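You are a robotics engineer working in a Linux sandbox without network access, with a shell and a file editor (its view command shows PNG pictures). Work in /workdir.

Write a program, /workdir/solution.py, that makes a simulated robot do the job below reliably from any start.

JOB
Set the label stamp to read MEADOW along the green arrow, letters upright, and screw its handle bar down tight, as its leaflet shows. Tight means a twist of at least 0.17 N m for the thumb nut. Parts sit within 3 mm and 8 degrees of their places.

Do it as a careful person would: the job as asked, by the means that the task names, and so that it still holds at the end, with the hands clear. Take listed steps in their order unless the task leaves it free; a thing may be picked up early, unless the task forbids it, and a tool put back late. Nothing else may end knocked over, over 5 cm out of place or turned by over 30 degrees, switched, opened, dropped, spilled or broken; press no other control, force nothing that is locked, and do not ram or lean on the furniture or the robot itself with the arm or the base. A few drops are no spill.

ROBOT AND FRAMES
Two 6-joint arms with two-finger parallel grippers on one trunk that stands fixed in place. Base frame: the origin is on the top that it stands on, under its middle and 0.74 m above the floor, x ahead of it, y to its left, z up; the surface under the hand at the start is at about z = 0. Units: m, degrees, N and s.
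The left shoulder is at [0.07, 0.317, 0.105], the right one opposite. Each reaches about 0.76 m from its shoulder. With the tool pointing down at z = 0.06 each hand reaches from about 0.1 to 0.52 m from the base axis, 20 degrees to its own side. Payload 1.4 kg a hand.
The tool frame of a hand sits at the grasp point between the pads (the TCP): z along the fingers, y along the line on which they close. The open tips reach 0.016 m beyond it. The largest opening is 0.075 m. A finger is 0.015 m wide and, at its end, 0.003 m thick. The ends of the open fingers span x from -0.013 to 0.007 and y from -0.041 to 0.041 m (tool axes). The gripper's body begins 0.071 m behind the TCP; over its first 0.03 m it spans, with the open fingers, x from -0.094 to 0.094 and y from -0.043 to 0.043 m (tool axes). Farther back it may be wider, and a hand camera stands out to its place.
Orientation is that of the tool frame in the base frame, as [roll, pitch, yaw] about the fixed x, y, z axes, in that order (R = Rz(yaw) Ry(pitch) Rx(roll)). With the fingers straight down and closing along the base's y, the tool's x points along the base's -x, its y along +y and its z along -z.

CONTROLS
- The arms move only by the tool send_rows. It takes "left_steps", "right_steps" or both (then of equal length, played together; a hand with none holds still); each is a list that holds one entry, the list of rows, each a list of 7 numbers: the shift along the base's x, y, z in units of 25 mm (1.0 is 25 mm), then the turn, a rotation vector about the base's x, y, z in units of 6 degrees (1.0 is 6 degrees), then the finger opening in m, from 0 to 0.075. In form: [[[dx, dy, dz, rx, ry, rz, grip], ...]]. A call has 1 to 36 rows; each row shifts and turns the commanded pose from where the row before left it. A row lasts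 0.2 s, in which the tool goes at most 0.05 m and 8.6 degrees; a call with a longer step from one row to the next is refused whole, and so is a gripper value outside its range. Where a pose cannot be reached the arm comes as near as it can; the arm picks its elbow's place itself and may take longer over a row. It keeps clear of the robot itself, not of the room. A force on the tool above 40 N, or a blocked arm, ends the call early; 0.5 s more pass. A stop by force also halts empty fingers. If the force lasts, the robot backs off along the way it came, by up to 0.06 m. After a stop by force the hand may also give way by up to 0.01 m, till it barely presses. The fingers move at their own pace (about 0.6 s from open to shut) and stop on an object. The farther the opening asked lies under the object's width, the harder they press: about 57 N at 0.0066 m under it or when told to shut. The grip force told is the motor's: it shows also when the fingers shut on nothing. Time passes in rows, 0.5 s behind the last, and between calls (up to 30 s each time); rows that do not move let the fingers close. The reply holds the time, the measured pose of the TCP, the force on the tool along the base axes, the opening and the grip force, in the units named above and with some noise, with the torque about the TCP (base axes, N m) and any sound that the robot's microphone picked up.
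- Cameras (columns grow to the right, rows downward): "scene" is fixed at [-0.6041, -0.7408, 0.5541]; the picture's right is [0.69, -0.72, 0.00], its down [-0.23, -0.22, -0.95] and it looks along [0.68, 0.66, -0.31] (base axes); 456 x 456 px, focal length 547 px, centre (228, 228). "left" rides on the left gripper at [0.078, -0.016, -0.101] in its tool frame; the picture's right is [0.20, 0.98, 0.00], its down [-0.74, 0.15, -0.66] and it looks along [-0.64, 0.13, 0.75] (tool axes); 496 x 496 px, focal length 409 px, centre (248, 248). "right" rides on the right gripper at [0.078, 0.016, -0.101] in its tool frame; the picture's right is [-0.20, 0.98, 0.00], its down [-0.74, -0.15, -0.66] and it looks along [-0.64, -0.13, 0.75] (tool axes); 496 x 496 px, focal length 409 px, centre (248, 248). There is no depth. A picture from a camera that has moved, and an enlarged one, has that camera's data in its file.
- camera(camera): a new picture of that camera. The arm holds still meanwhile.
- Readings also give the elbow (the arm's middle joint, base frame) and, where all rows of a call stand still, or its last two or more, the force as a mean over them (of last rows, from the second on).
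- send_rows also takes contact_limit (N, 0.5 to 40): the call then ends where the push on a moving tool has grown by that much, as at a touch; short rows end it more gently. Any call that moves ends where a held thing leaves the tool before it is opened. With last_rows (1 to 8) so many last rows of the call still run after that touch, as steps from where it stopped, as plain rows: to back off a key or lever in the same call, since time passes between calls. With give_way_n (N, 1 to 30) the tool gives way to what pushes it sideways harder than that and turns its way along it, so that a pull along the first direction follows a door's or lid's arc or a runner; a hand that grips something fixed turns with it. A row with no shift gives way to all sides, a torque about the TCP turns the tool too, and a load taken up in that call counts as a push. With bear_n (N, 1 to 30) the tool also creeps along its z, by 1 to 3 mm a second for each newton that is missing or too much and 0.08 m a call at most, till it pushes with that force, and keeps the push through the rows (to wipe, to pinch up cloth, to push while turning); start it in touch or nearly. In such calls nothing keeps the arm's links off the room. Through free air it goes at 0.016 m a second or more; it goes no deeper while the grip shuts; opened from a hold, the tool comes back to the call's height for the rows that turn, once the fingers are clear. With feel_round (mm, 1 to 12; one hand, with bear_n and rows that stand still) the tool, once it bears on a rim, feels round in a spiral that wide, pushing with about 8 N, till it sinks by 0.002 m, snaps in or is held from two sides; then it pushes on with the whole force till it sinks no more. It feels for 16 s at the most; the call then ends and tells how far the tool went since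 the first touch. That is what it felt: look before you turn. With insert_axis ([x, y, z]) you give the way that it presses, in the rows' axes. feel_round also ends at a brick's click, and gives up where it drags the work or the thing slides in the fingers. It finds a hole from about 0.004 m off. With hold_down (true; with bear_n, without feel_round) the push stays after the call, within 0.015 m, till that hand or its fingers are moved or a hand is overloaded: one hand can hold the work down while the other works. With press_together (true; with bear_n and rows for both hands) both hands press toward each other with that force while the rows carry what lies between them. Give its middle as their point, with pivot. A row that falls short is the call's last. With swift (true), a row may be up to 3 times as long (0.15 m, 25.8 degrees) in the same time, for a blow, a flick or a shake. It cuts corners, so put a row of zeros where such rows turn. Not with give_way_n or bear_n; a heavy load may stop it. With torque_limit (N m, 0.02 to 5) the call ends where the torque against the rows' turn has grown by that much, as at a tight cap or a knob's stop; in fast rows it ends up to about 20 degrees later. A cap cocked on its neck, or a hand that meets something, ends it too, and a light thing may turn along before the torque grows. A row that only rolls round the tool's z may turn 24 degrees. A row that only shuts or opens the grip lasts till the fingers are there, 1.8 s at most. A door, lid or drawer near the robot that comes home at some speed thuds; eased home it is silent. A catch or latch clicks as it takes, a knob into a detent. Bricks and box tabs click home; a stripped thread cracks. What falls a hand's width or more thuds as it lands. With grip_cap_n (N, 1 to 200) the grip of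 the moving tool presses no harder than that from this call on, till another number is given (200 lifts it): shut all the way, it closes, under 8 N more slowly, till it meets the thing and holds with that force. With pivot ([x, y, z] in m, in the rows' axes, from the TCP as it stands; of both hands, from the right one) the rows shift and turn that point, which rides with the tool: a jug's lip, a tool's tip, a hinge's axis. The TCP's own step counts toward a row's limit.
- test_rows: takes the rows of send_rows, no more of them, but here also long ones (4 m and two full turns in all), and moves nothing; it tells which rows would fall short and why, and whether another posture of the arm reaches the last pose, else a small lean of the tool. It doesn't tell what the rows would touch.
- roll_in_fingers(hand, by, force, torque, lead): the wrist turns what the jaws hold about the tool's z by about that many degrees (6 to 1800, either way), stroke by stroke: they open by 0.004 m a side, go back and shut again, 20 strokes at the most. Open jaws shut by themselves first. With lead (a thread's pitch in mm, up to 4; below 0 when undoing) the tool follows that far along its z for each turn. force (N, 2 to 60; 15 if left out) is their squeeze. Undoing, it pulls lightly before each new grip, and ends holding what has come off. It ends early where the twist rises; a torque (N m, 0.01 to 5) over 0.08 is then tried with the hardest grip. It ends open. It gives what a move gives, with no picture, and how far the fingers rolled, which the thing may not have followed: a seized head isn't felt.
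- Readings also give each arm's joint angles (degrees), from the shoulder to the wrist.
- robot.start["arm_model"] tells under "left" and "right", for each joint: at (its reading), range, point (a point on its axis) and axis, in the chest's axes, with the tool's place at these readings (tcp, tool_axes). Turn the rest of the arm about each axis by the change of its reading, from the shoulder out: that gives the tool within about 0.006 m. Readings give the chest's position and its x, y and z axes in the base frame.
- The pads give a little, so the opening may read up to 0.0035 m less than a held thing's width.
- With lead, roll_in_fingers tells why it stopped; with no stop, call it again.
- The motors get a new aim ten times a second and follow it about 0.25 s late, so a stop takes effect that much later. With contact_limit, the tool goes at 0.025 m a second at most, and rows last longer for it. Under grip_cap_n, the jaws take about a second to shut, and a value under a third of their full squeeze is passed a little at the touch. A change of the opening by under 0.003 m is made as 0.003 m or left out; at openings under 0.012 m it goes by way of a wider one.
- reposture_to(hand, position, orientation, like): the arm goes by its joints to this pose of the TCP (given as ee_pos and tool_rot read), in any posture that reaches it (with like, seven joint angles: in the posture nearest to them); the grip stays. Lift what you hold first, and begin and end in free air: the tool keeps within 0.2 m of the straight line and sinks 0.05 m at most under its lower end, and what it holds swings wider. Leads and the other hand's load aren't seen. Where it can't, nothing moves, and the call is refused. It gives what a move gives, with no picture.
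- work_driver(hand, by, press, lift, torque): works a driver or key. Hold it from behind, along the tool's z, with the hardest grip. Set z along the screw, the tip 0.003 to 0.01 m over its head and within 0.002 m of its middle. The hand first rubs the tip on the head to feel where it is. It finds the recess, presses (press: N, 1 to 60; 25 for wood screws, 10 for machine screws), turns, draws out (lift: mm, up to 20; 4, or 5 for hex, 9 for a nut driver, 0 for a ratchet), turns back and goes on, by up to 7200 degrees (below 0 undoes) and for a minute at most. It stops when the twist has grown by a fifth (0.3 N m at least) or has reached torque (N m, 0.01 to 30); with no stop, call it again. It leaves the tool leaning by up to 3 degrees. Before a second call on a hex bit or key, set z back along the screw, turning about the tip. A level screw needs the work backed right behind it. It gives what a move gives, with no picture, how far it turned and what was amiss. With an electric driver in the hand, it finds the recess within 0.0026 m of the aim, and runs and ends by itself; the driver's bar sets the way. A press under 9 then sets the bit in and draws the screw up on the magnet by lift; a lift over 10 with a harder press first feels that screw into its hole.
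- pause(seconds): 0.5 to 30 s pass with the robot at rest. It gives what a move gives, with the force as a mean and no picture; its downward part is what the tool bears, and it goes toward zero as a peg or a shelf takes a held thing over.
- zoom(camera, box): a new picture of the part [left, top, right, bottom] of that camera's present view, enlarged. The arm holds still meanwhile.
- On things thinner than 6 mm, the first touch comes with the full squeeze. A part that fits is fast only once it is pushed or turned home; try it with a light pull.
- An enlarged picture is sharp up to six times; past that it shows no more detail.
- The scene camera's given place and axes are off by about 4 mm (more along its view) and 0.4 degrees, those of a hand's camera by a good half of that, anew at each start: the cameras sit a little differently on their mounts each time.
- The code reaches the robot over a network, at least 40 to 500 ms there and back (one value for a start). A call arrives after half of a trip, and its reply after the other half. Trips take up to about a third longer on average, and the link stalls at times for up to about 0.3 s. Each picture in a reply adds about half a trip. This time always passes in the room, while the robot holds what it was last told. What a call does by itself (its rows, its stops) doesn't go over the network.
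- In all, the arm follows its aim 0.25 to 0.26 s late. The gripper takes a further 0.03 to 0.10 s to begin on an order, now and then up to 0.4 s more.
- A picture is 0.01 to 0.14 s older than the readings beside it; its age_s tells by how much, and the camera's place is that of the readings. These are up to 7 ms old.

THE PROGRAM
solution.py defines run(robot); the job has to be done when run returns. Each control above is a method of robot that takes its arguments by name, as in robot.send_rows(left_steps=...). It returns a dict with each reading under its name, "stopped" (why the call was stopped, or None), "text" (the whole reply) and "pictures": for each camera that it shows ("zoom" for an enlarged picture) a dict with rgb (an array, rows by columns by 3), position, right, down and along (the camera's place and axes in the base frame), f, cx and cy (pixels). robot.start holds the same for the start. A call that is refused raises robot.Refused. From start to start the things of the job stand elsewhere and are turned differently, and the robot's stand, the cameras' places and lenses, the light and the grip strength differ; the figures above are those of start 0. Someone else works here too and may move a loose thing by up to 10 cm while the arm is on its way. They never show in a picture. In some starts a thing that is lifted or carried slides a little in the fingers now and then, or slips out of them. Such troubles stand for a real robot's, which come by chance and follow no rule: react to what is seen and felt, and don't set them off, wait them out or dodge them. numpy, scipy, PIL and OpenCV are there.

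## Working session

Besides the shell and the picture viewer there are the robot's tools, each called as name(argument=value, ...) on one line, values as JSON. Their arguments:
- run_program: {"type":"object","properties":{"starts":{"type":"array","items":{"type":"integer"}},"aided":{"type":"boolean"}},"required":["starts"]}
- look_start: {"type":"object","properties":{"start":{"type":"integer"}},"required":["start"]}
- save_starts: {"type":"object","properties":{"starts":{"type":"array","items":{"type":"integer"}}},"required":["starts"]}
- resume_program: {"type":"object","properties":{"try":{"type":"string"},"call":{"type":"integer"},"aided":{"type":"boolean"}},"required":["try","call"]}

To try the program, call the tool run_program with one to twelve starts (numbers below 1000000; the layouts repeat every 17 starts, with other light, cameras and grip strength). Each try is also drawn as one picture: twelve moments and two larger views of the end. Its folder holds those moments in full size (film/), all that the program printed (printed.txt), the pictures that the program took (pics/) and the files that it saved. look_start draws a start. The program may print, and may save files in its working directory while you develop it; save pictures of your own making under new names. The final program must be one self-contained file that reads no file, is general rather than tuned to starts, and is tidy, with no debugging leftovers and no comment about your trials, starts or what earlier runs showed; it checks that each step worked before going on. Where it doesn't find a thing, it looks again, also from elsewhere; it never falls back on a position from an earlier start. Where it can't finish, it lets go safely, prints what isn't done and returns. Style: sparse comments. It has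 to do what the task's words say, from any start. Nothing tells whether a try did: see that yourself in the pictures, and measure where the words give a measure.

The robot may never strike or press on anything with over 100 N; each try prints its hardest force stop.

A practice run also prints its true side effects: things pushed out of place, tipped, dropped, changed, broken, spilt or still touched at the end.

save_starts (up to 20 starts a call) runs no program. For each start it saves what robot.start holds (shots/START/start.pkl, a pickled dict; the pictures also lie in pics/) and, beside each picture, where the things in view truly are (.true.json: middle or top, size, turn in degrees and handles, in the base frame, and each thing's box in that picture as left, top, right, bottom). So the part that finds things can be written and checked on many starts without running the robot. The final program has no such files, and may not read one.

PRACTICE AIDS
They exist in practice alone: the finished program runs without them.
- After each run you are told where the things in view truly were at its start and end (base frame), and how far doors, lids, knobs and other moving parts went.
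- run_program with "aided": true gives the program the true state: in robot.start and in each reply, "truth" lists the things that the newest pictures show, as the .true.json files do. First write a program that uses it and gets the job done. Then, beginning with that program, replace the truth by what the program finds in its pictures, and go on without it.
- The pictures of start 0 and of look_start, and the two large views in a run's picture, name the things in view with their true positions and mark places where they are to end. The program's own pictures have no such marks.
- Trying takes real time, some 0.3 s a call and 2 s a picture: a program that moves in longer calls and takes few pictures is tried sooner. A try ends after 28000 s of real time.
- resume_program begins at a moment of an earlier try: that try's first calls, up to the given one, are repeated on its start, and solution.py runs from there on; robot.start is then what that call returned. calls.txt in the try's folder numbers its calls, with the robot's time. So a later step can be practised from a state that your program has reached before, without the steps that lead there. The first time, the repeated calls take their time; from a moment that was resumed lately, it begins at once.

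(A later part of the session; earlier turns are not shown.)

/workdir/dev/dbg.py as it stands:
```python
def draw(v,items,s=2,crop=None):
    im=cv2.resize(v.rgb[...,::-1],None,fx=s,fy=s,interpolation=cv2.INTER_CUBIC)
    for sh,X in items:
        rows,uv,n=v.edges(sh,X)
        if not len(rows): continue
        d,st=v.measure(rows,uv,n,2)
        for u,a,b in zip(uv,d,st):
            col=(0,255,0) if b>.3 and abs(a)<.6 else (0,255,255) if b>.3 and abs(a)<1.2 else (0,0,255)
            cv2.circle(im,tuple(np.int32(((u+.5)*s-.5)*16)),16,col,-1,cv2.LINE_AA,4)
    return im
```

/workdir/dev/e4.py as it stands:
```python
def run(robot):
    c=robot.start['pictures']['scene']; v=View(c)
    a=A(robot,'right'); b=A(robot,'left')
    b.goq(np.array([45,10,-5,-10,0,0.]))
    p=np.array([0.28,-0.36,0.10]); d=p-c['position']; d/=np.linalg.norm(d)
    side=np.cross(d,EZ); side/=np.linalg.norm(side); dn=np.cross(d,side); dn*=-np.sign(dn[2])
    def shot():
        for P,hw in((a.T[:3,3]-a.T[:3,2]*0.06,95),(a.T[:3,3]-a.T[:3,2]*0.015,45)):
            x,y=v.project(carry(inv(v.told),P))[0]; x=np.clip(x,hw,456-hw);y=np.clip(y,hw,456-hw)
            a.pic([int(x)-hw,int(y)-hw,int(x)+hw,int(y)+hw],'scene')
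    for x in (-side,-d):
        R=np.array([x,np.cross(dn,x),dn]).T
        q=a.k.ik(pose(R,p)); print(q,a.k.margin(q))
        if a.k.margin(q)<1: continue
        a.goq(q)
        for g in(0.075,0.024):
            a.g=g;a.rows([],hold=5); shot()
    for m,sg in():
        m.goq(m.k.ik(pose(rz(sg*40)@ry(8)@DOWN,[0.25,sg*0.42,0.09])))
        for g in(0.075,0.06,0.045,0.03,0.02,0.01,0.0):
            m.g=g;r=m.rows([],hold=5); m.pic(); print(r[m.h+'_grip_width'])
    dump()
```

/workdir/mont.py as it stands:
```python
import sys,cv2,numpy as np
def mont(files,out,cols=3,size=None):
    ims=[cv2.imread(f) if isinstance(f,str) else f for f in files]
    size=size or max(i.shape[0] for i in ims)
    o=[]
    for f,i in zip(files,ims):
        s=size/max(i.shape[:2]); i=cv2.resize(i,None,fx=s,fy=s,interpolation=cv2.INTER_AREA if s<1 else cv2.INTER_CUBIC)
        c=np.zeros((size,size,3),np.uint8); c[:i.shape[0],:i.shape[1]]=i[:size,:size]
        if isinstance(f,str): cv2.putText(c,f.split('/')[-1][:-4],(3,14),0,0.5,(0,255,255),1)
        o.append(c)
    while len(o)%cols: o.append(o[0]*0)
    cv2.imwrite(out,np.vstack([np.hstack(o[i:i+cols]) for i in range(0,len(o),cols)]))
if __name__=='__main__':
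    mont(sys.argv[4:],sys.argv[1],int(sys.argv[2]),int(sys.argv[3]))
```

View /workdir/m1.png

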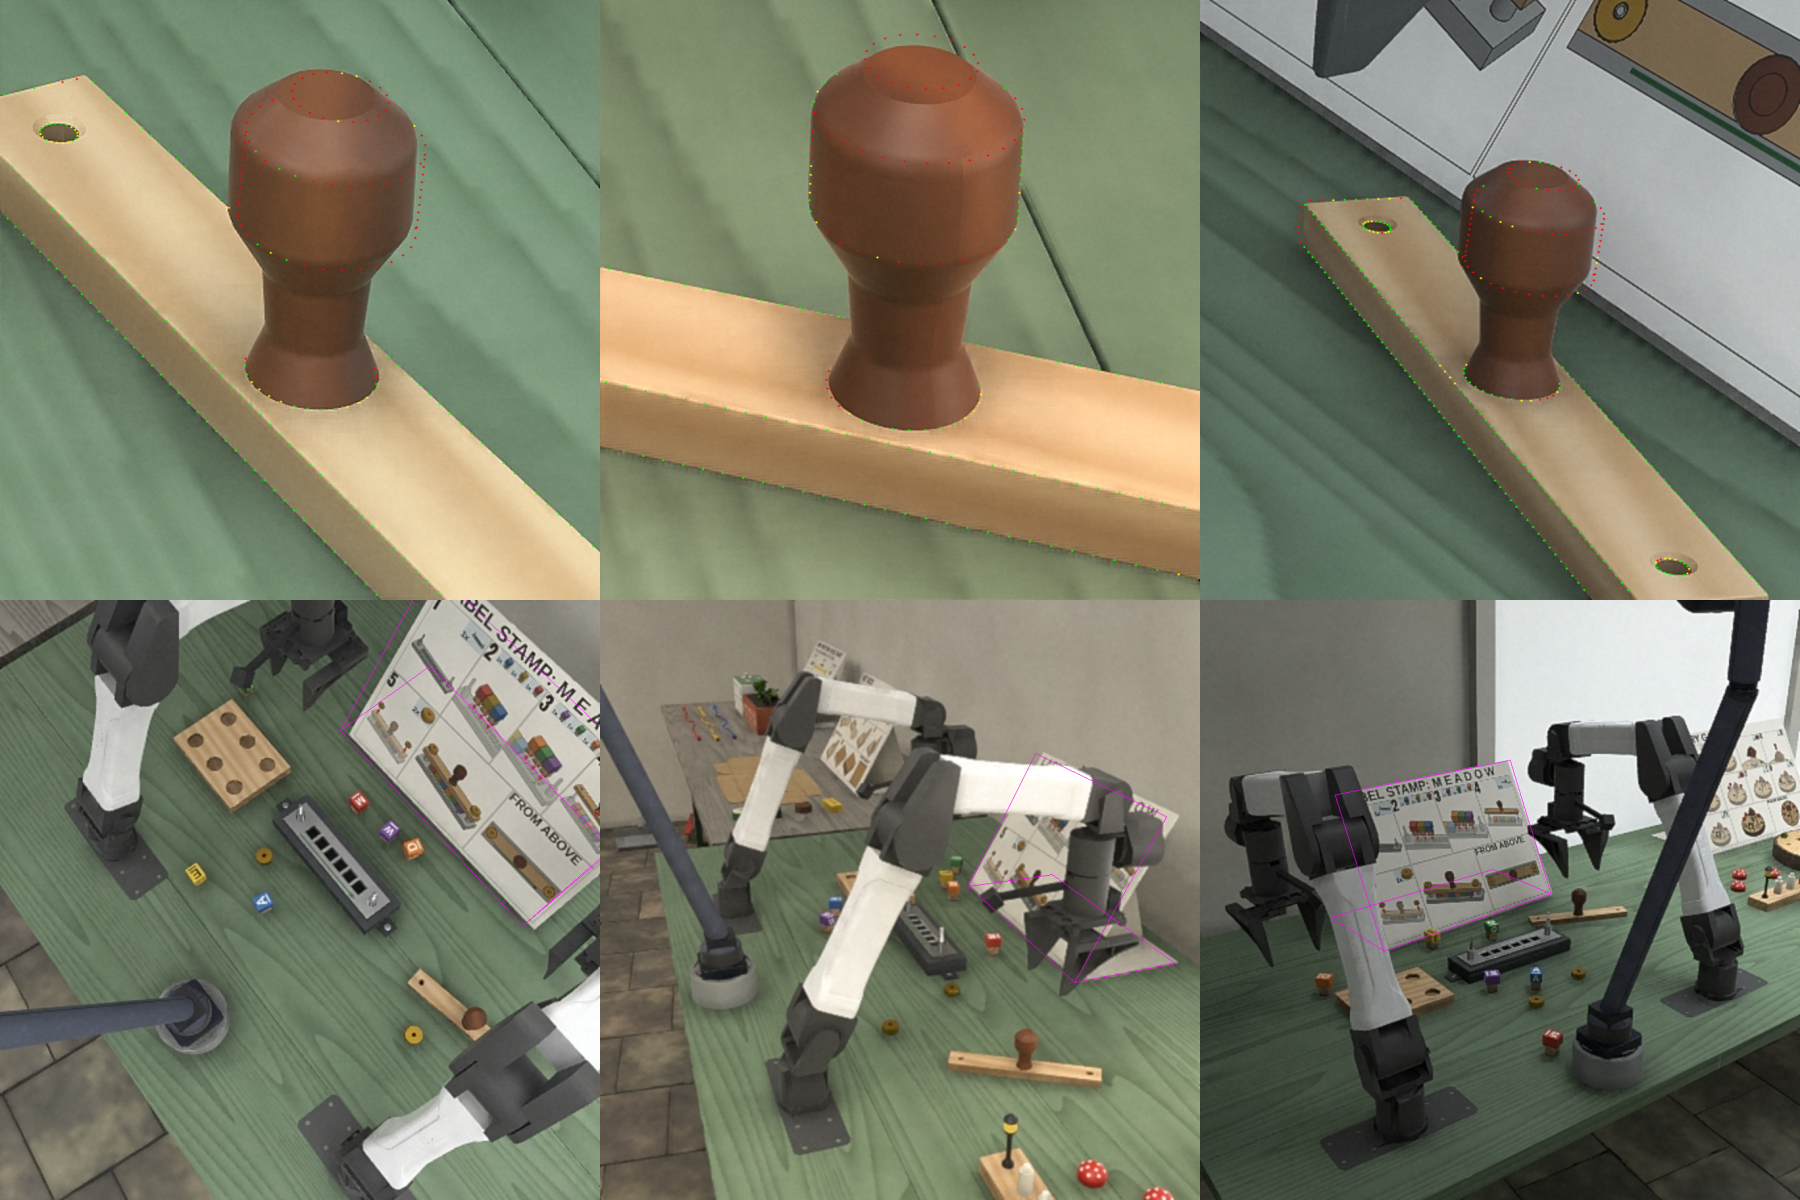

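```bash
mkdir -p /workdir/src && cd /workdir/src && cat > 0_base.py <<'EOF'
"""Sets the label stamp to MEADOW, lays the handle bar on its studs and screws both thumb nuts tight."""
import cv2
import numpy as np
from scipy.spatial import ConvexHull
from scipy.spatial.transform import Rotation

MM = 0.001
DEG = np.pi / 180
EX, EY, EZ = np.eye(3)
DOWN = np.diag([-1.0, 1.0, -1.0])


class Setback(Exception):
    """A step did not work; the job looks again and retries."""


# ---------------------------------------------------------------- geometry

def rot(w):
    return cv2.Rodrigues(np.asarray(w, float))[0]


def unrot(R):
    return Rotation.from_matrix(R).as_rotvec()


def rx(deg):
    return rot(EX * deg * DEG)


def ry(deg):
    return rot(EY * deg * DEG)


def rz(deg):
    return rot(EZ * deg * DEG)


def pose(R=np.eye(3), p=(0, 0, 0)):
    T = np.eye(4)
    T[:3, :3], T[:3, 3] = R, p
    return T


def shift(x=0.0, y=0.0, z=0.0):
    return pose(p=(x, y, z))


def about(point, R):
    return pose(R, point - R @ point)


def inv(T):
    return pose(T[:3, :3].T, -T[:3, :3].T @ T[:3, 3])


def carry(T, P):
    return np.asarray(P) @ T[:3, :3].T + T[:3, 3]


def nudge(X, d):
    return X @ pose(rot(d[3:]), d[:3])


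def gap(A, B):
    D = inv(A) @ B
    return np.r_[D[:3, 3], unrot(D[:3, :3])]


def apart(A, B):
    """Distance in m and angle in degrees between two poses."""
    d = gap(A, B)
    return norm(d[:3]), norm(d[3:]) / DEG


def norm(v):
    return np.linalg.norm(v, axis=-1)


def bearing(v):
    return np.arctan2(v[1], v[0]) / DEG


def corners(x, y, z):
    return np.array([[a, b, c] for a in x for b in y for c in z], float)


def ring(r, z, x=0.0, n=16):
    a = np.arange(n) * 2 * np.pi / n
    return np.c_[x + r * np.cos(a), r * np.sin(a), np.full(n, float(z))]


def rect(x0, x1, y0, y1, z):
    return np.array([[x0, y0, z], [x1, y0, z], [x1, y1, z], [x0, y1, z]], float)


class Chain:
    """One arm's kinematics. Angles: base, shoulder, elbow, wrist pitch, wrist yaw, roll; 0 with the tool down."""
    USED = [0, 1, 3, 4, 5, 6]
    ZERO = np.array([0, 0, 90, 90, 90, 0.0])
    AXES = np.array([EZ, EY, EY, EY, EX, EZ])

    def __init__(self, start, hand):
        model, chest = start["arm_model"][hand], np.array(start["chest position"])
        at, span, point, axis = (np.array(model[k], float)[self.USED] for k in ("at", "range", "point", "axis"))
        T, points, axes = np.eye(4), [], []
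        for a, p, d in zip(axis, point + chest, self.ZERO - at):
            points.append(carry(T, p))
            axes.append(T[:3, :3] @ a)
            T = T @ about(p, rot(a / norm(a) * d * DEG))
        sign = np.sign((np.array(axes) * self.AXES).sum(1))
        self.low, self.high = np.sort((span - self.ZERO[:, None]) * sign[:, None], axis=1).T
        self.points = np.array(points)
        self.points[:, 1] = self.points[0, 1]
        self.points[4:, 0], self.points[4:, 2] = points[5][0], points[4][2]
        self.tcp = carry(T, np.array(model["tcp"]) + chest)
        self.tcp[1] = self.points[0, 1]
        self.base = self.points[0] * [1, 1, 0]

    def fk(self, q):
        T = np.eye(4)
        for a, p, d in zip(self.AXES, self.points, q):
            T = T @ about(p, rot(a * d * DEG))
        return T @ pose(DOWN, self.tcp)

    def ik(self, T):
        """Takes one pose or an array of them; gives NaN out of reach."""
        R = T[..., :3, :3] @ DOWN
        x, y, z = np.moveaxis(T[..., :3, 3] - R @ (self.tcp - self.points[4]) - self.base, -1, 0)
        base = np.arctan2(y, x)
        c, s = np.cos(base)[..., None], np.sin(base)[..., None]
        out, across = c * R[..., 0, :] + s * R[..., 1, :], c * R[..., 1, :] - s * R[..., 0, :]
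        pitch = np.arctan2(out[..., 2], R[..., 2, 2])
        yaw, roll = -np.arcsin(np.clip(across[..., 2], -1, 1)), np.arctan2(across[..., 0], across[..., 1])
        shoulder, elbow, wrist, centre = (self.points[1:5] - self.base) @ [1j, 0, 1]
        d = z + 1j * np.hypot(x, y) - (centre - wrist) * np.exp(1j * pitch) - shoulder
        upper, fore = elbow - shoulder, wrist - elbow
        a, b, c = abs(upper), abs(fore), abs(d)
        with np.errstate(invalid="ignore"):
            q1 = np.angle(d / upper) - np.arccos((a * a + c * c - b * b) / (2 * a * c))
            q2 = np.arccos((c * c - a * a - b * b) / (2 * a * b)) - np.angle(fore / upper)
        return np.stack([base, q1, q2, pitch - q1 - q2, yaw, roll], -1) / DEG

    def margin(self, q):
        return np.nan_to_num(np.minimum(q - self.low, self.high - q).min(-1), nan=-90)

EOF
cat > 1_vision.py <<'EOF'

# ---------------------------------------------------------------- fitting shapes to pictures

ANY, BRIGHT, GREEN = np.zeros(3), np.ones(3) / 3 ** 0.5, np.array([-0.85, 0.1, -0.5])


class Solid:
    """A convex body, from points in mm."""

    def __init__(self, *points):
        self.points = np.vstack(points) * MM
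        self.planes = np.unique(ConvexHull(self.points).equations.round(7), axis=0)

    def hides(self, eye, P, grow):
        n, d = self.planes[:, :3], self.planes[:, 3] - grow
        b = (P - eye) @ n.T
        b[np.abs(b) < 1e-12] = 1e-12
        t = -(n @ eye + d) / b
        enter, leave = np.where(b < 0, t, -np.inf).max(1), np.where(b > 0, t, np.inf).min(1)
        return (enter < leave) & (enter < 1) & (leave > 0)


class Shape:
    """Edges, in mm. A row holds point, tangent, the colour of the left side, weight and the face's normal."""

    def __init__(self, *solids):
        self.rows, self.walls, self.solids = np.zeros((0, 13)), [], solids

    def add(self, P, t, colour=ANY, weight=1.0, facing=(0, 0, 0)):
        rest = np.tile(np.r_[colour, weight, facing], (len(P), 1))
        self.rows = np.vstack([self.rows, np.c_[P * MM, np.broadcast_to(t, P.shape), rest]])

    def line(self, a, b, step, trim=0.8, **look):
        a, b = np.array(a, float), np.array(b, float)
        size = norm(b - a)
        trim = min(trim, size / 3)
        n = max(1, round((size - 2 * trim) / step))
        t = (b - a) / size
        self.add(a + np.outer(trim + (np.arange(n) + 0.5) / n * (size - 2 * trim), t), t, **look)

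    def loop(self, points, step, **look):
        for a, b in zip(points, np.roll(points, -1, 0)):
            self.line(a, b, step, **look)

    def circle(self, r, z, x=0.0, n=32, **look):
        P = ring(r, z, x, n)
        self.add(P, np.cross(EZ, P - [x, 0, z]) / r, **look)

    def wall(self, r, z0, z1, x=0.0, n=6):
        self.walls.append((r * MM, np.linspace(z0, z1, n + 2)[1:-1] * MM, x * MM))

    def visible(self, X, blockers=()):
        """The rows seen with the shape at X in the camera; blockers are (solid, its pose in the camera, margin)."""
        eye = inv(X)[:3, 3]
        rows = [self.rows]
        for r, heights, x in self.walls:
            d = np.hypot(eye[0] - x, eye[1])
            for side in (-1, 1) if d > 1.5 * r else ():
                a = np.arctan2(eye[1], eye[0] - x) + side * np.arccos(r / d)
                rows += [[x + r * np.cos(a), r * np.sin(a), z, 0, 0, 1, 0, 0, 0, 1, 0, 0, 0] for z in heights]
        rows = np.vstack(rows)
        sight, facing = eye - rows[:, :3], rows[:, 10:]
        rows = rows[~facing.any(1) | ((sight * facing).sum(1) > 0.25 * norm(sight))]
        for solid in self.solids:
            rows = rows[~solid.hides(eye, rows[:, :3], -0.25 * MM)]
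        for solid, Y, margin in blockers:
            Z = inv(Y)
            rows = rows[~solid.hides(Z[:3, 3], carry(Z @ X, rows[:, :3]), margin)]
        return rows


class View:
    def __init__(self, picture):
        self.rgb = np.asarray(picture["rgb"])
        self.f, self.c = picture["f"], np.array([picture["cx"], picture["cy"]]) - 0.5
        self.size = np.array(self.rgb.shape[1::-1])
        u, _, v = np.linalg.svd(np.array([picture["right"], picture["down"], picture["along"]], float).T)
        self.told = pose(u @ v, picture["position"])
        self.img = cv2.GaussianBlur(self.rgb.astype(np.float32), (0, 0), 0.7)
        self.gain = np.clip(110 / np.median(self.img.max(2)), 0.8, 2.0)
        self.blockers = []

    def project(self, P):
        return self.c + self.f * P[..., :2] / np.maximum(P[..., 2:], 1e-4)

    def ray(self, uv):
        d = np.r_[(uv - self.c) / self.f, 1]
        return d / norm(d)

    def inside(self, uv, border=0):
        return ((uv > border) & (uv < self.size - 1 - border)).all(-1)

    def sample(self, uv, img=None):
        img = self.img if img is None else img
        return cv2.remap(img, np.float32(uv), None, cv2.INTER_LINEAR, borderMode=cv2.BORDER_REPLICATE)

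    def edges(self, shape, X):
        rows = shape.visible(X, self.blockers)
        P = carry(X, rows[:, :3])
        uv = self.project(P)
        t = self.project(P + rows[:, 3:6] @ X[:3, :3].T * 1e-4) - uv
        t /= norm(t)[:, None] + 1e-12
        ok = self.inside(uv, 3) & (P[:, 2] > 0.02)
        return rows[ok], uv[ok], np.c_[t[ok, 1], -t[ok, 0]]

    def measure(self, rows, uv, n, reach):
        """How far along its normal each edge lies in the picture, and how clear it is."""
        line = uv[:, None] + np.arange(-reach - 2, reach + 3)[:, None] * n[:, None]
        t = 1.3 * (n[:, ::-1] * [1, -1])[:, None]
        profile = (self.sample(line) + self.sample(line + t) + self.sample(line - t)) / 3 * self.gain
        ahead, behind = profile[:, 2:], profile[:, :-2]
        g = (ahead - behind) / np.sqrt((ahead + behind).mean(2, keepdims=True) / 200 + 0.15)
        colour, tint = rows[:, None, 6:9], g - g.mean(2, keepdims=True)
        g = np.where(colour.any(2), (g * colour).sum(2), np.sqrt((g ** 2).sum(2) + 2 * (tint ** 2).sum(2)))
        s = np.arange(-reach, reach + 1)
        a, b, c = g[:, :-2], g[:, 1:-1], g[:, 2:]
        merit = ((b >= a) & (b > c) & (b > 8)) * np.sqrt(np.abs(b)) * np.exp(-0.5 * (s / (0.7 * reach)) ** 2)
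        i, k = np.arange(len(g)), merit.argmax(1)
        a, b, c, found = a[i, k], b[i, k], c[i, k], merit[i, k] > 0
        return found * (s[k] + 0.5 * (c - a) / np.maximum(2 * b - a - c, 1e-3)), found * np.clip(b / 30, 0, 1)


class Fit:
    """The pose X in the camera at which a shape best matches the edges, given a prior pose and its covariance."""

    def __init__(self, views, shape, X, prior, spread, reaches=(6, 4, 3, 2, 2)):
        self.X, self.share, self.count, hold = X, 0.0, 0, np.linalg.inv(spread)
        for reach in reaches:
            found = []
            for view in views:
                rows, uv, n = view.edges(shape, self.X)
                if len(rows):
                    offset, clear = view.measure(rows, uv, n, reach)
                    found.append((view, rows, uv + offset[:, None] * n, n, clear))
            self.count = sum(f[1][:, 9].sum() for f in found)
            if self.count < 12:
                self.share = 0.0
                return
            for scale in (0.5, 0.35, 0.25):
                self.weigh(found, scale * reach + 0.2)
                self.X = nudge(self.X, np.linalg.solve(self.info + hold, self.pull - hold @ gap(prior, self.X)))
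        self.weigh(found, 0.7)

    def weigh(self, found, scale):
        self.info, self.pull, self.share = np.zeros((6, 6)), np.zeros(6), 0.0
        for view, rows, target, n, clear in found:
            P = carry(self.X, rows[:, :3])
            e = ((target - view.project(P)) * n).sum(1)
            zoom = view.f / P[:, 2]
            d = np.c_[n, -(n * P[:, :2]).sum(1) / P[:, 2]] * zoom[:, None] @ self.X[:3, :3]
            J = np.c_[d, np.cross(rows[:, :3], d)]
            noise = np.hypot(0.3, 0.15 * MM * zoom)
            # Neighbouring edges err alike, so all of them count as only a few.
            w = clear * rows[:, 9] / (1 + (e / (scale + noise - 0.3)) ** 2) ** 2 / noise ** 2 * 16 / max(self.count, 60)
            self.info += (J.T * w) @ J
            self.pull += J.T @ (w * e)
            self.share += rows[:, 9] @ ((clear > 0.3) & (np.abs(e) < 0.6 + 1.5 * noise)) / self.count


def slide(view, shape, poses, reach):
    """Swings each pose across the picture to where its edges match best. Gives (score, pose), the best first."""
    reach = int(min(reach, 150))
    step = max(1, round(reach / 14))
    blur = cv2.GaussianBlur(view.img, (0, 0), 0.8 * step)
    gx, gy = (cv2.Sobel(blur, -1, *order) * view.gain * max(step, 1.5) / 4 for order in ((1, 0), (0, 1)))
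    s = np.arange(-(reach // step), reach // step + 1) * step
    grid = np.stack(np.meshgrid(s, s), -1).reshape(-1, 2)
    results = []
    for X in poses:
        rows, uv, n = view.edges(shape, X)
        if len(rows) < 12:
            continue
        pick = np.linspace(0, len(rows) - 1, min(len(rows), 160)).astype(int)
        rows, uv, n = rows[pick], uv[pick], np.float32(n[pick])
        at = uv[:, None] + grid
        g = view.sample(at, gx) * n[:, :1, None] + view.sample(at, gy) * n[:, 1:, None]
        colour = rows[:, None, 6:9]
        g = np.where(colour.any(2), (g * colour).sum(2), norm(g)) * view.inside(at)
        score = rows[:, 9] @ np.tanh(g / 45) / (rows[:, 9].sum() + 4)
        swing = np.cross(view.ray(uv.mean(0)), view.ray(uv.mean(0) + grid[score.argmax()]))
        results.append((score.max(), pose(rot(swing)) @ X))
    return sorted(results, key=lambda r: -r[0])

EOF
cat > 2_models.py <<'EOF'

# ---------------------------------------------------------------- the parts, in mm

WORD = "MEADOW"
PLATE_TOP, POCKET_PITCH, STUD_X, COLLAR_TOP, STUD_TOP = 28.0, 22.0, 85.0, 17.45, 43.2
SHANK, BLOCK_TOP, BAR_THICK, NUT_TOP = 17.55, 34.0, 12.0, 14.0
TIP = np.array([1, 0, 16]) * MM

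# Height on the top face, height on the front face, and outlines with the ink to their left, capitals 100 high.
GLYPHS = {
    "M": (11.85, 11.3, [[0, 0, 19, 0, 18, 82, 43, 0, 58, 0, 84, 82, 83, 0, 102, 0, 102, 100, 74, 100, 51, 25, 28, 100,
                         0, 100]]),
    "E": (13.85, 11.5, [[0, 0, 82, 0, 82, 16, 21, 16, 21, 42, 74, 42, 74, 59, 21, 59, 21, 84, 79, 84, 79, 100, 0, 100]]),
    "A": (13.85, 11.5, [[0, 0, 21, 0, 30, 26, 68, 26, 77, 0, 98, 0, 61, 100, 36, 100], [34, 41, 49, 85, 63, 41]]),
    "D": (13.8, 11.5, [[0, 0, 42, 0, 66, 6, 83, 24, 89, 51, 83, 77, 65, 95, 38, 100, 0, 100],
                       [21, 16, 21, 84, 40, 84, 60, 75, 68, 51, 60, 25, 40, 16]]),
    "O": (13.8, 11.5, [[37, -1, 64, -1, 88, 12, 101, 37, 101, 63, 88, 88, 64, 101, 37, 101, 13, 88, 0, 63, 0, 37, 13, 12],
                       [42, 15, 28, 24, 21, 41, 21, 59, 28, 76, 42, 85, 59, 85, 73, 76, 80, 59, 80, 41, 73, 24, 59, 15]]),
    "W": (10.25, 9.9, [[26, 0, 51, 0, 68, 79, 86, 0, 111, 0, 137, 100, 116, 100, 98, 20, 80, 100, 56, 100, 39, 20, 21,
                        100, 0, 100]]),
}


def block_shape(letter):
    s = Shape(Solid(corners((-10, 10), (-12, 12), (SHANK, BLOCK_TOP))),
              Solid(corners((-8.15, 8.15), (-8.15, 8.15), (2.8, SHANK)), rect(-6.8, 6.8, -6.8, 6.8, 0)))
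    for z in (SHANK, BLOCK_TOP - 0.1):
        s.loop(rect(-9.9, 9.9, -11.9, 11.9, z), 2, trim=1.5)
    s.loop(rect(-8.15, 8.15, -8.15, 8.15, 2.8), 2, weight=0.5)
    for x, y, _ in rect(-1, 1, -1, 1, 0):
        s.line((9.8 * x, 11.8 * y, SHANK), (9.8 * x, 11.8 * y, BLOCK_TOP), 2, trim=1.5)
        s.line((8.1 * x, 8.1 * y, 2.8), (8.1 * x, 8.1 * y, SHANK), 2)
    ink = -BRIGHT if letter == "E" else BRIGHT
    top, front, outlines = GLYPHS[letter]
    middle = np.array([max(outlines[0][::2]) / 2, 50])
    for outline in outlines:
        u, v = (np.reshape(outline, (-1, 2)) - middle).T / 100
        s.loop(np.c_[u * top, 2.35 + v * top, 0 * u + BLOCK_TOP], 2, colour=ink, facing=EZ)
        s.loop(np.c_[u * front, 0 * u - 12, 25.7 + v * front], 2, colour=ink, facing=-EY)
    s.loop(rect(-6.9, 6.9, -9.3, -7.3, BLOCK_TOP), 1.2, colour=ink, facing=EZ)
    return s


def nut_shape():
    s = Shape(Solid(ring(12, 3.9, n=32), ring(12, NUT_TOP, n=32)), Solid(ring(7.55, 0, n=32), ring(7.55, 3.9, n=32)))
    s.circle(11.9, NUT_TOP - 0.1, n=44)
    s.circle(11.9, 3.9, n=44)
    s.circle(7.55, 0, n=24)
    s.circle(3.2, NUT_TOP, n=18, colour=-BRIGHT, facing=EZ)
    s.circle(3.2, 0, n=18, colour=BRIGHT, facing=-EZ)
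    s.wall(12, 3.9, NUT_TOP)
    s.wall(7.55, 0, 3.9, n=2)
    return s


def bar_shape():
    s = Shape(Solid(corners((-100, 100), (-15, 15), (0, BAR_THICK - 1))), Solid(ring(11.2, BAR_THICK), ring(8, 34)),
              Solid(ring(9, 34, n=24), ring(14.9, 41, n=24), ring(14.9, 56, n=24), ring(8, 64, n=24)))
    s.loop(rect(-99.8, 99.8, -14.8, 14.8, BAR_THICK - 0.3), 4, facing=EZ)
    s.loop(rect(-99.8, 99.8, -14.8, 14.8, 0.3), 4)
    for x, y, _ in rect(-99.8, 99.8, -14.8, 14.8, 0):
        s.line((x, y, 0), (x, y, BAR_THICK), 3)
    for x in (-STUD_X, STUD_X):
        s.circle(3.5, BAR_THICK - 1, x, 16, colour=-BRIGHT, facing=EZ)
    s.circle(11.2, BAR_THICK, n=24)
    s.wall(14.9, 41, 56, n=8)
    s.wall(8, 23, 30, n=3)
    return s


def frame_shape():
    studs = [Solid(ring(r, 0, x), ring(r, z, x)) for x in (-STUD_X, STUD_X) for r, z in ((7, COLLAR_TOP), (2.9, STUD_TOP))]
    s = Shape(Solid(corners((-112, 112), (-34, 34), (-PLATE_TOP, -2))),
              Solid(corners((-132, 132), (-12, 12), (-PLATE_TOP, -20))), *studs)
    s.loop(rect(-100, 100, -22, 22, 0), 4, colour=BRIGHT, facing=EZ)
    for i in range(len(WORD)):
        x = (i - 2.5) * POCKET_PITCH
        rim = rect(x - 8.35, x + 8.35, -8.35, 8.35, -1.2)
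        for k in range(4):
            s.line(rim[k - 1], rim[k], 3, trim=2, colour=-BRIGHT, weight=0.3 if k % 2 else 1.0, facing=EZ)
    s.loop([(55.35, -20.65, 0), (63.9, -16.5, 0), (55.35, -12.35, 0)], 1.5, colour=GREEN, facing=EZ)
    s.line((-64, -17.46, 0), (54, -17.46, 0), 5, colour=GREEN, facing=EZ)
    s.line((54, -15.54, 0), (-64, -15.54, 0), 5, colour=GREEN, facing=EZ)
    for x in (-STUD_X, STUD_X):
        s.wall(6.95, 0, COLLAR_TOP, x)
        s.wall(2.9, COLLAR_TOP, STUD_TOP - 1, x, 8)
        s.circle(6.95, COLLAR_TOP, x, 20, weight=0.5)
        s.circle(6.95, 0, x, 20, weight=0.5)
        s.circle(1.85, STUD_TOP, x, 8, weight=0.5)
    return s


def holder_shape():
    s = Shape(Solid(corners((-78, 78), (-58, 58), (0, 18))))
    s.loop(rect(-78, 78, -58, 58, 18), 5, facing=EZ)
    s.loop(rect(-78, 78, -58, 58, 0), 5)
    return s


def leaflet_shape():
    """The origin lies in the middle of the sheet's foot; it leans back along y."""
    return Shape(*[Solid(corners((-212, 212), (y, 193), (0, 2 * y + 15))) for y in range(0, 132, 8)])


def fingers_shape(opening):
    s = Shape()
    profile = ((2.15, 15), (4.94, 0), (6.51, -10), (10.32, -20), (18.81, -40))
    for side in (-1, 1):
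        y = opening / MM / 2
        for (y0, z0), (y1, z1) in zip(profile, profile[1:]):
            s.line((7.29, side * (y + y0), z0), (7.29, side * (y + y1), z1), 1.5, trim=0.3)
        s.line((-5.7, side * (y - 0.58), 13), (-35.45, side * (y + 0.91), -20), 1.5)
        s.line((5, side * y, 16), (-3, side * y, 16), 1.5)
        s.line((6.29, side * (y + 0.6), 16), (6.29, side * (y + 2), 16), 0.3, trim=0, weight=2)
    return s


def gripper_solids(opening):
    y = opening / MM / 2
    finger = np.r_[corners((-5, 7.3), (y, y + 2), (16,)), corners((-94, 7.3), (y, y + 25), (-62,))]
    return [Solid(finger), Solid(finger * [1, -1, 1]), Solid(corners((-94, 12), (-60, 60), (-95, -62)))]


def gripper_points(opening, camera):
    """Points on the fingers and points on the rest of the hand, in the tool's frame."""
    y, fingers = opening / MM / 2, []
    for z in (16, 10, 4, -4, -14, -26, -40, -55):
        thick = np.interp(-z, (-16, 10, 55), (2, 6.5, 23))
        back = np.interp(-z, (-16, 0, 62), (-6, -20, -90))
        for x in np.linspace(back, 7.3, int((7.3 - back) / 10) + 2):
            fingers += [(x, side * (y + t), z) for side in (-1, 1) for t in (0, thick)]
    half = max(43, y + 23)
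    body = np.r_[corners(np.linspace(-94, 10, 6), np.linspace(-half, half, 6), (-62,)),
                 corners((-94, -42, 10), (-half, 0, half), (-95,)), ring(35, -140, -44, 8), ring(45, -200, -44, 8),
                 corners((-14, 14), (-14, 14), (-18, 8)) + camera / MM, np.linspace((10, 0, -105), camera / MM, 4)]
    return np.array(fingers) * MM, body * MM

EOF
cd /workdir && cat > t14.py <<'EOF'
import pickle,time
for f in ('0_base','1_vision','2_models'): exec(open(f'src/{f}.py').read())
exec(open('dev/dbg.py').read())
from mont import mont
np.set_printoptions(linewidth=200,suppress=True,precision=2)
st=pickle.load(open('shots/2/start.pkl','rb')); K=Chain(st,'left')
rng=np.random.default_rng(0); Q=rng.uniform([-90,-30,-60,-100,-60,-110],[90,60,60,-5,60,110],(1000,6)); T=np.array([K.fk(q) for q in Q]); E=np.abs(K.ik(T)-Q).max(1); print(np.percentile(E,[50,90,99]),K.ik(T[0]),Q[0])
B=pickle.load(open('blk.pkl','rb')); S=[block_shape(l) for l in WORD]; ims=[]
for X,s,i,c in B:
    v=View(c); t=time.time(); sp=np.diag(np.array([.01]*3+[.05]*3)**2)
    F=[Fit([v],S[k],X,X,sp) for k in range(6)]; Y=X@pose(rz(180)); G=Fit([v],S[i],Y,Y,sp)
    print(s,WORD[i],np.array([f.share for f in F]),round(G.share,2),np.sqrt(np.diag(np.linalg.inv(F[i].info)))*[1e3,1e3,1e3,57,57,57],round((time.time()-t)/7,3))
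    ims.append(draw(v,[(S[i],F[i].X)],3)[440:930,440:930])
mont(ims,'m1.png',7,270)
EOF
python3 t14.py
```

```text
[  0.    0.  183.7] [ 24.65  -5.72 -55.08 -98.43  37.59  90.81] [ 24.65  -5.72 -55.08 -98.43  37.59  90.81]
5 M [0.98 0.63 0.84 0.85 0.91 0.86] 0.54 [1.74 1.57 5.11 0.52 0.52 0.62] 0.006
5 E [0.53 0.95 0.62 0.59 0.59 0.62] 0.64 [0.46 1.9  5.17 0.55 0.53 0.55] 0.006
5 A [0.75 0.6  0.96 0.8  0.79 0.77] 0.67 [1.55 0.5  5.3  0.49 0.54 0.59] 0.006
5 D [0.76 0.59 0.81 0.97 0.88 0.78] 0.66 [1.49 1.41 5.02 0.49 0.54 0.64] 0.006
5 W [0.81 0.63 0.83 0.83 0.83 0.97] 0.52 [1.01 1.83 5.02 0.55 0.42 0.58] 0.006
2 M [0.93 0.6  0.83 0.84 0.86 0.83] 0.68 [4.78 1.28 1.98 0.44 0.82 0.86] 0.006
2 E [0.74 0.95 0.68 0.82 0.8  0.67] 0.74 [0.68 6.15 2.22 0.63 0.41 0.57] 0.006
2 A [0.73 0.7  0.91 0.76 0.76 0.76] 0.56 [1.87 3.91 1.97 0.6  0.44 0.87] 0.006
2 D [0.8  0.77 0.83 0.94 0.89 0.81] 0.71 [3.17 4.7  1.98 0.58 0.54 0.99] 0.006
2 O [0.49 0.47 0.49 0.56 0.58 0.51] 0.59 [6.04 6.38 2.86 0.86 0.89 1.58] 0.006
2 W [0.8  0.68 0.78 0.79 0.8  0.92] 0.54 [1.09 5.51 2.24 0.7  0.4  0.65] 0.006
16 M [0.88 0.61 0.82 0.86 0.83 0.79] 0.75 [7.04 1.38 2.42 0.4  0.79 0.93] 0.006
16 E [0.71 0.99 0.71 0.71 0.7  0.74] 0.73 [6.59 2.27 1.97 0.44 0.71 0.95] 0.006
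16 A [0.64 0.57 0.91 0.74 0.74 0.68] 0.75 [2.32 3.55 1.87 0.57 0.56 0.68] 0.006
16 D [0.83 0.64 0.82 0.95 0.9  0.83] 0.72 [0.2  6.51 2.38 0.73 0.38 0.57] 0.006
16 O [0.7  0.62 0.72 0.9  0.91 0.74] 0.79 [2.67 5.98 2.15 0.63 0.55 0.83] 0.006
16 W [0.68 0.61 0.73 0.73 0.73 0.9 ] 0.74 [2.69 3.78 1.96 0.6  0.61 0.7 ] 0.006
12 E [0.68 0.99 0.73 0.68 0.7  0.73] 0.74 [3.84 2.39 1.82 0.48 0.69 0.97] 0.006
12 A [0.63 0.61 0.92 0.69 0.7  0.67] 0.75 [2.46 3.53 1.96 0.57 0.54 0.74] 0.006
12 D [0.77 0.56 0.77 0.98 0.88 0.76] 0.86 [4.33 3.81 2.07 0.52 0.69 0.95] 0.006
12 W [0.79 0.71 0.77 0.81 0.8  0.91] 0.52 [1.72 4.98 2.18 0.7  0.44 0.77] 0.006
```

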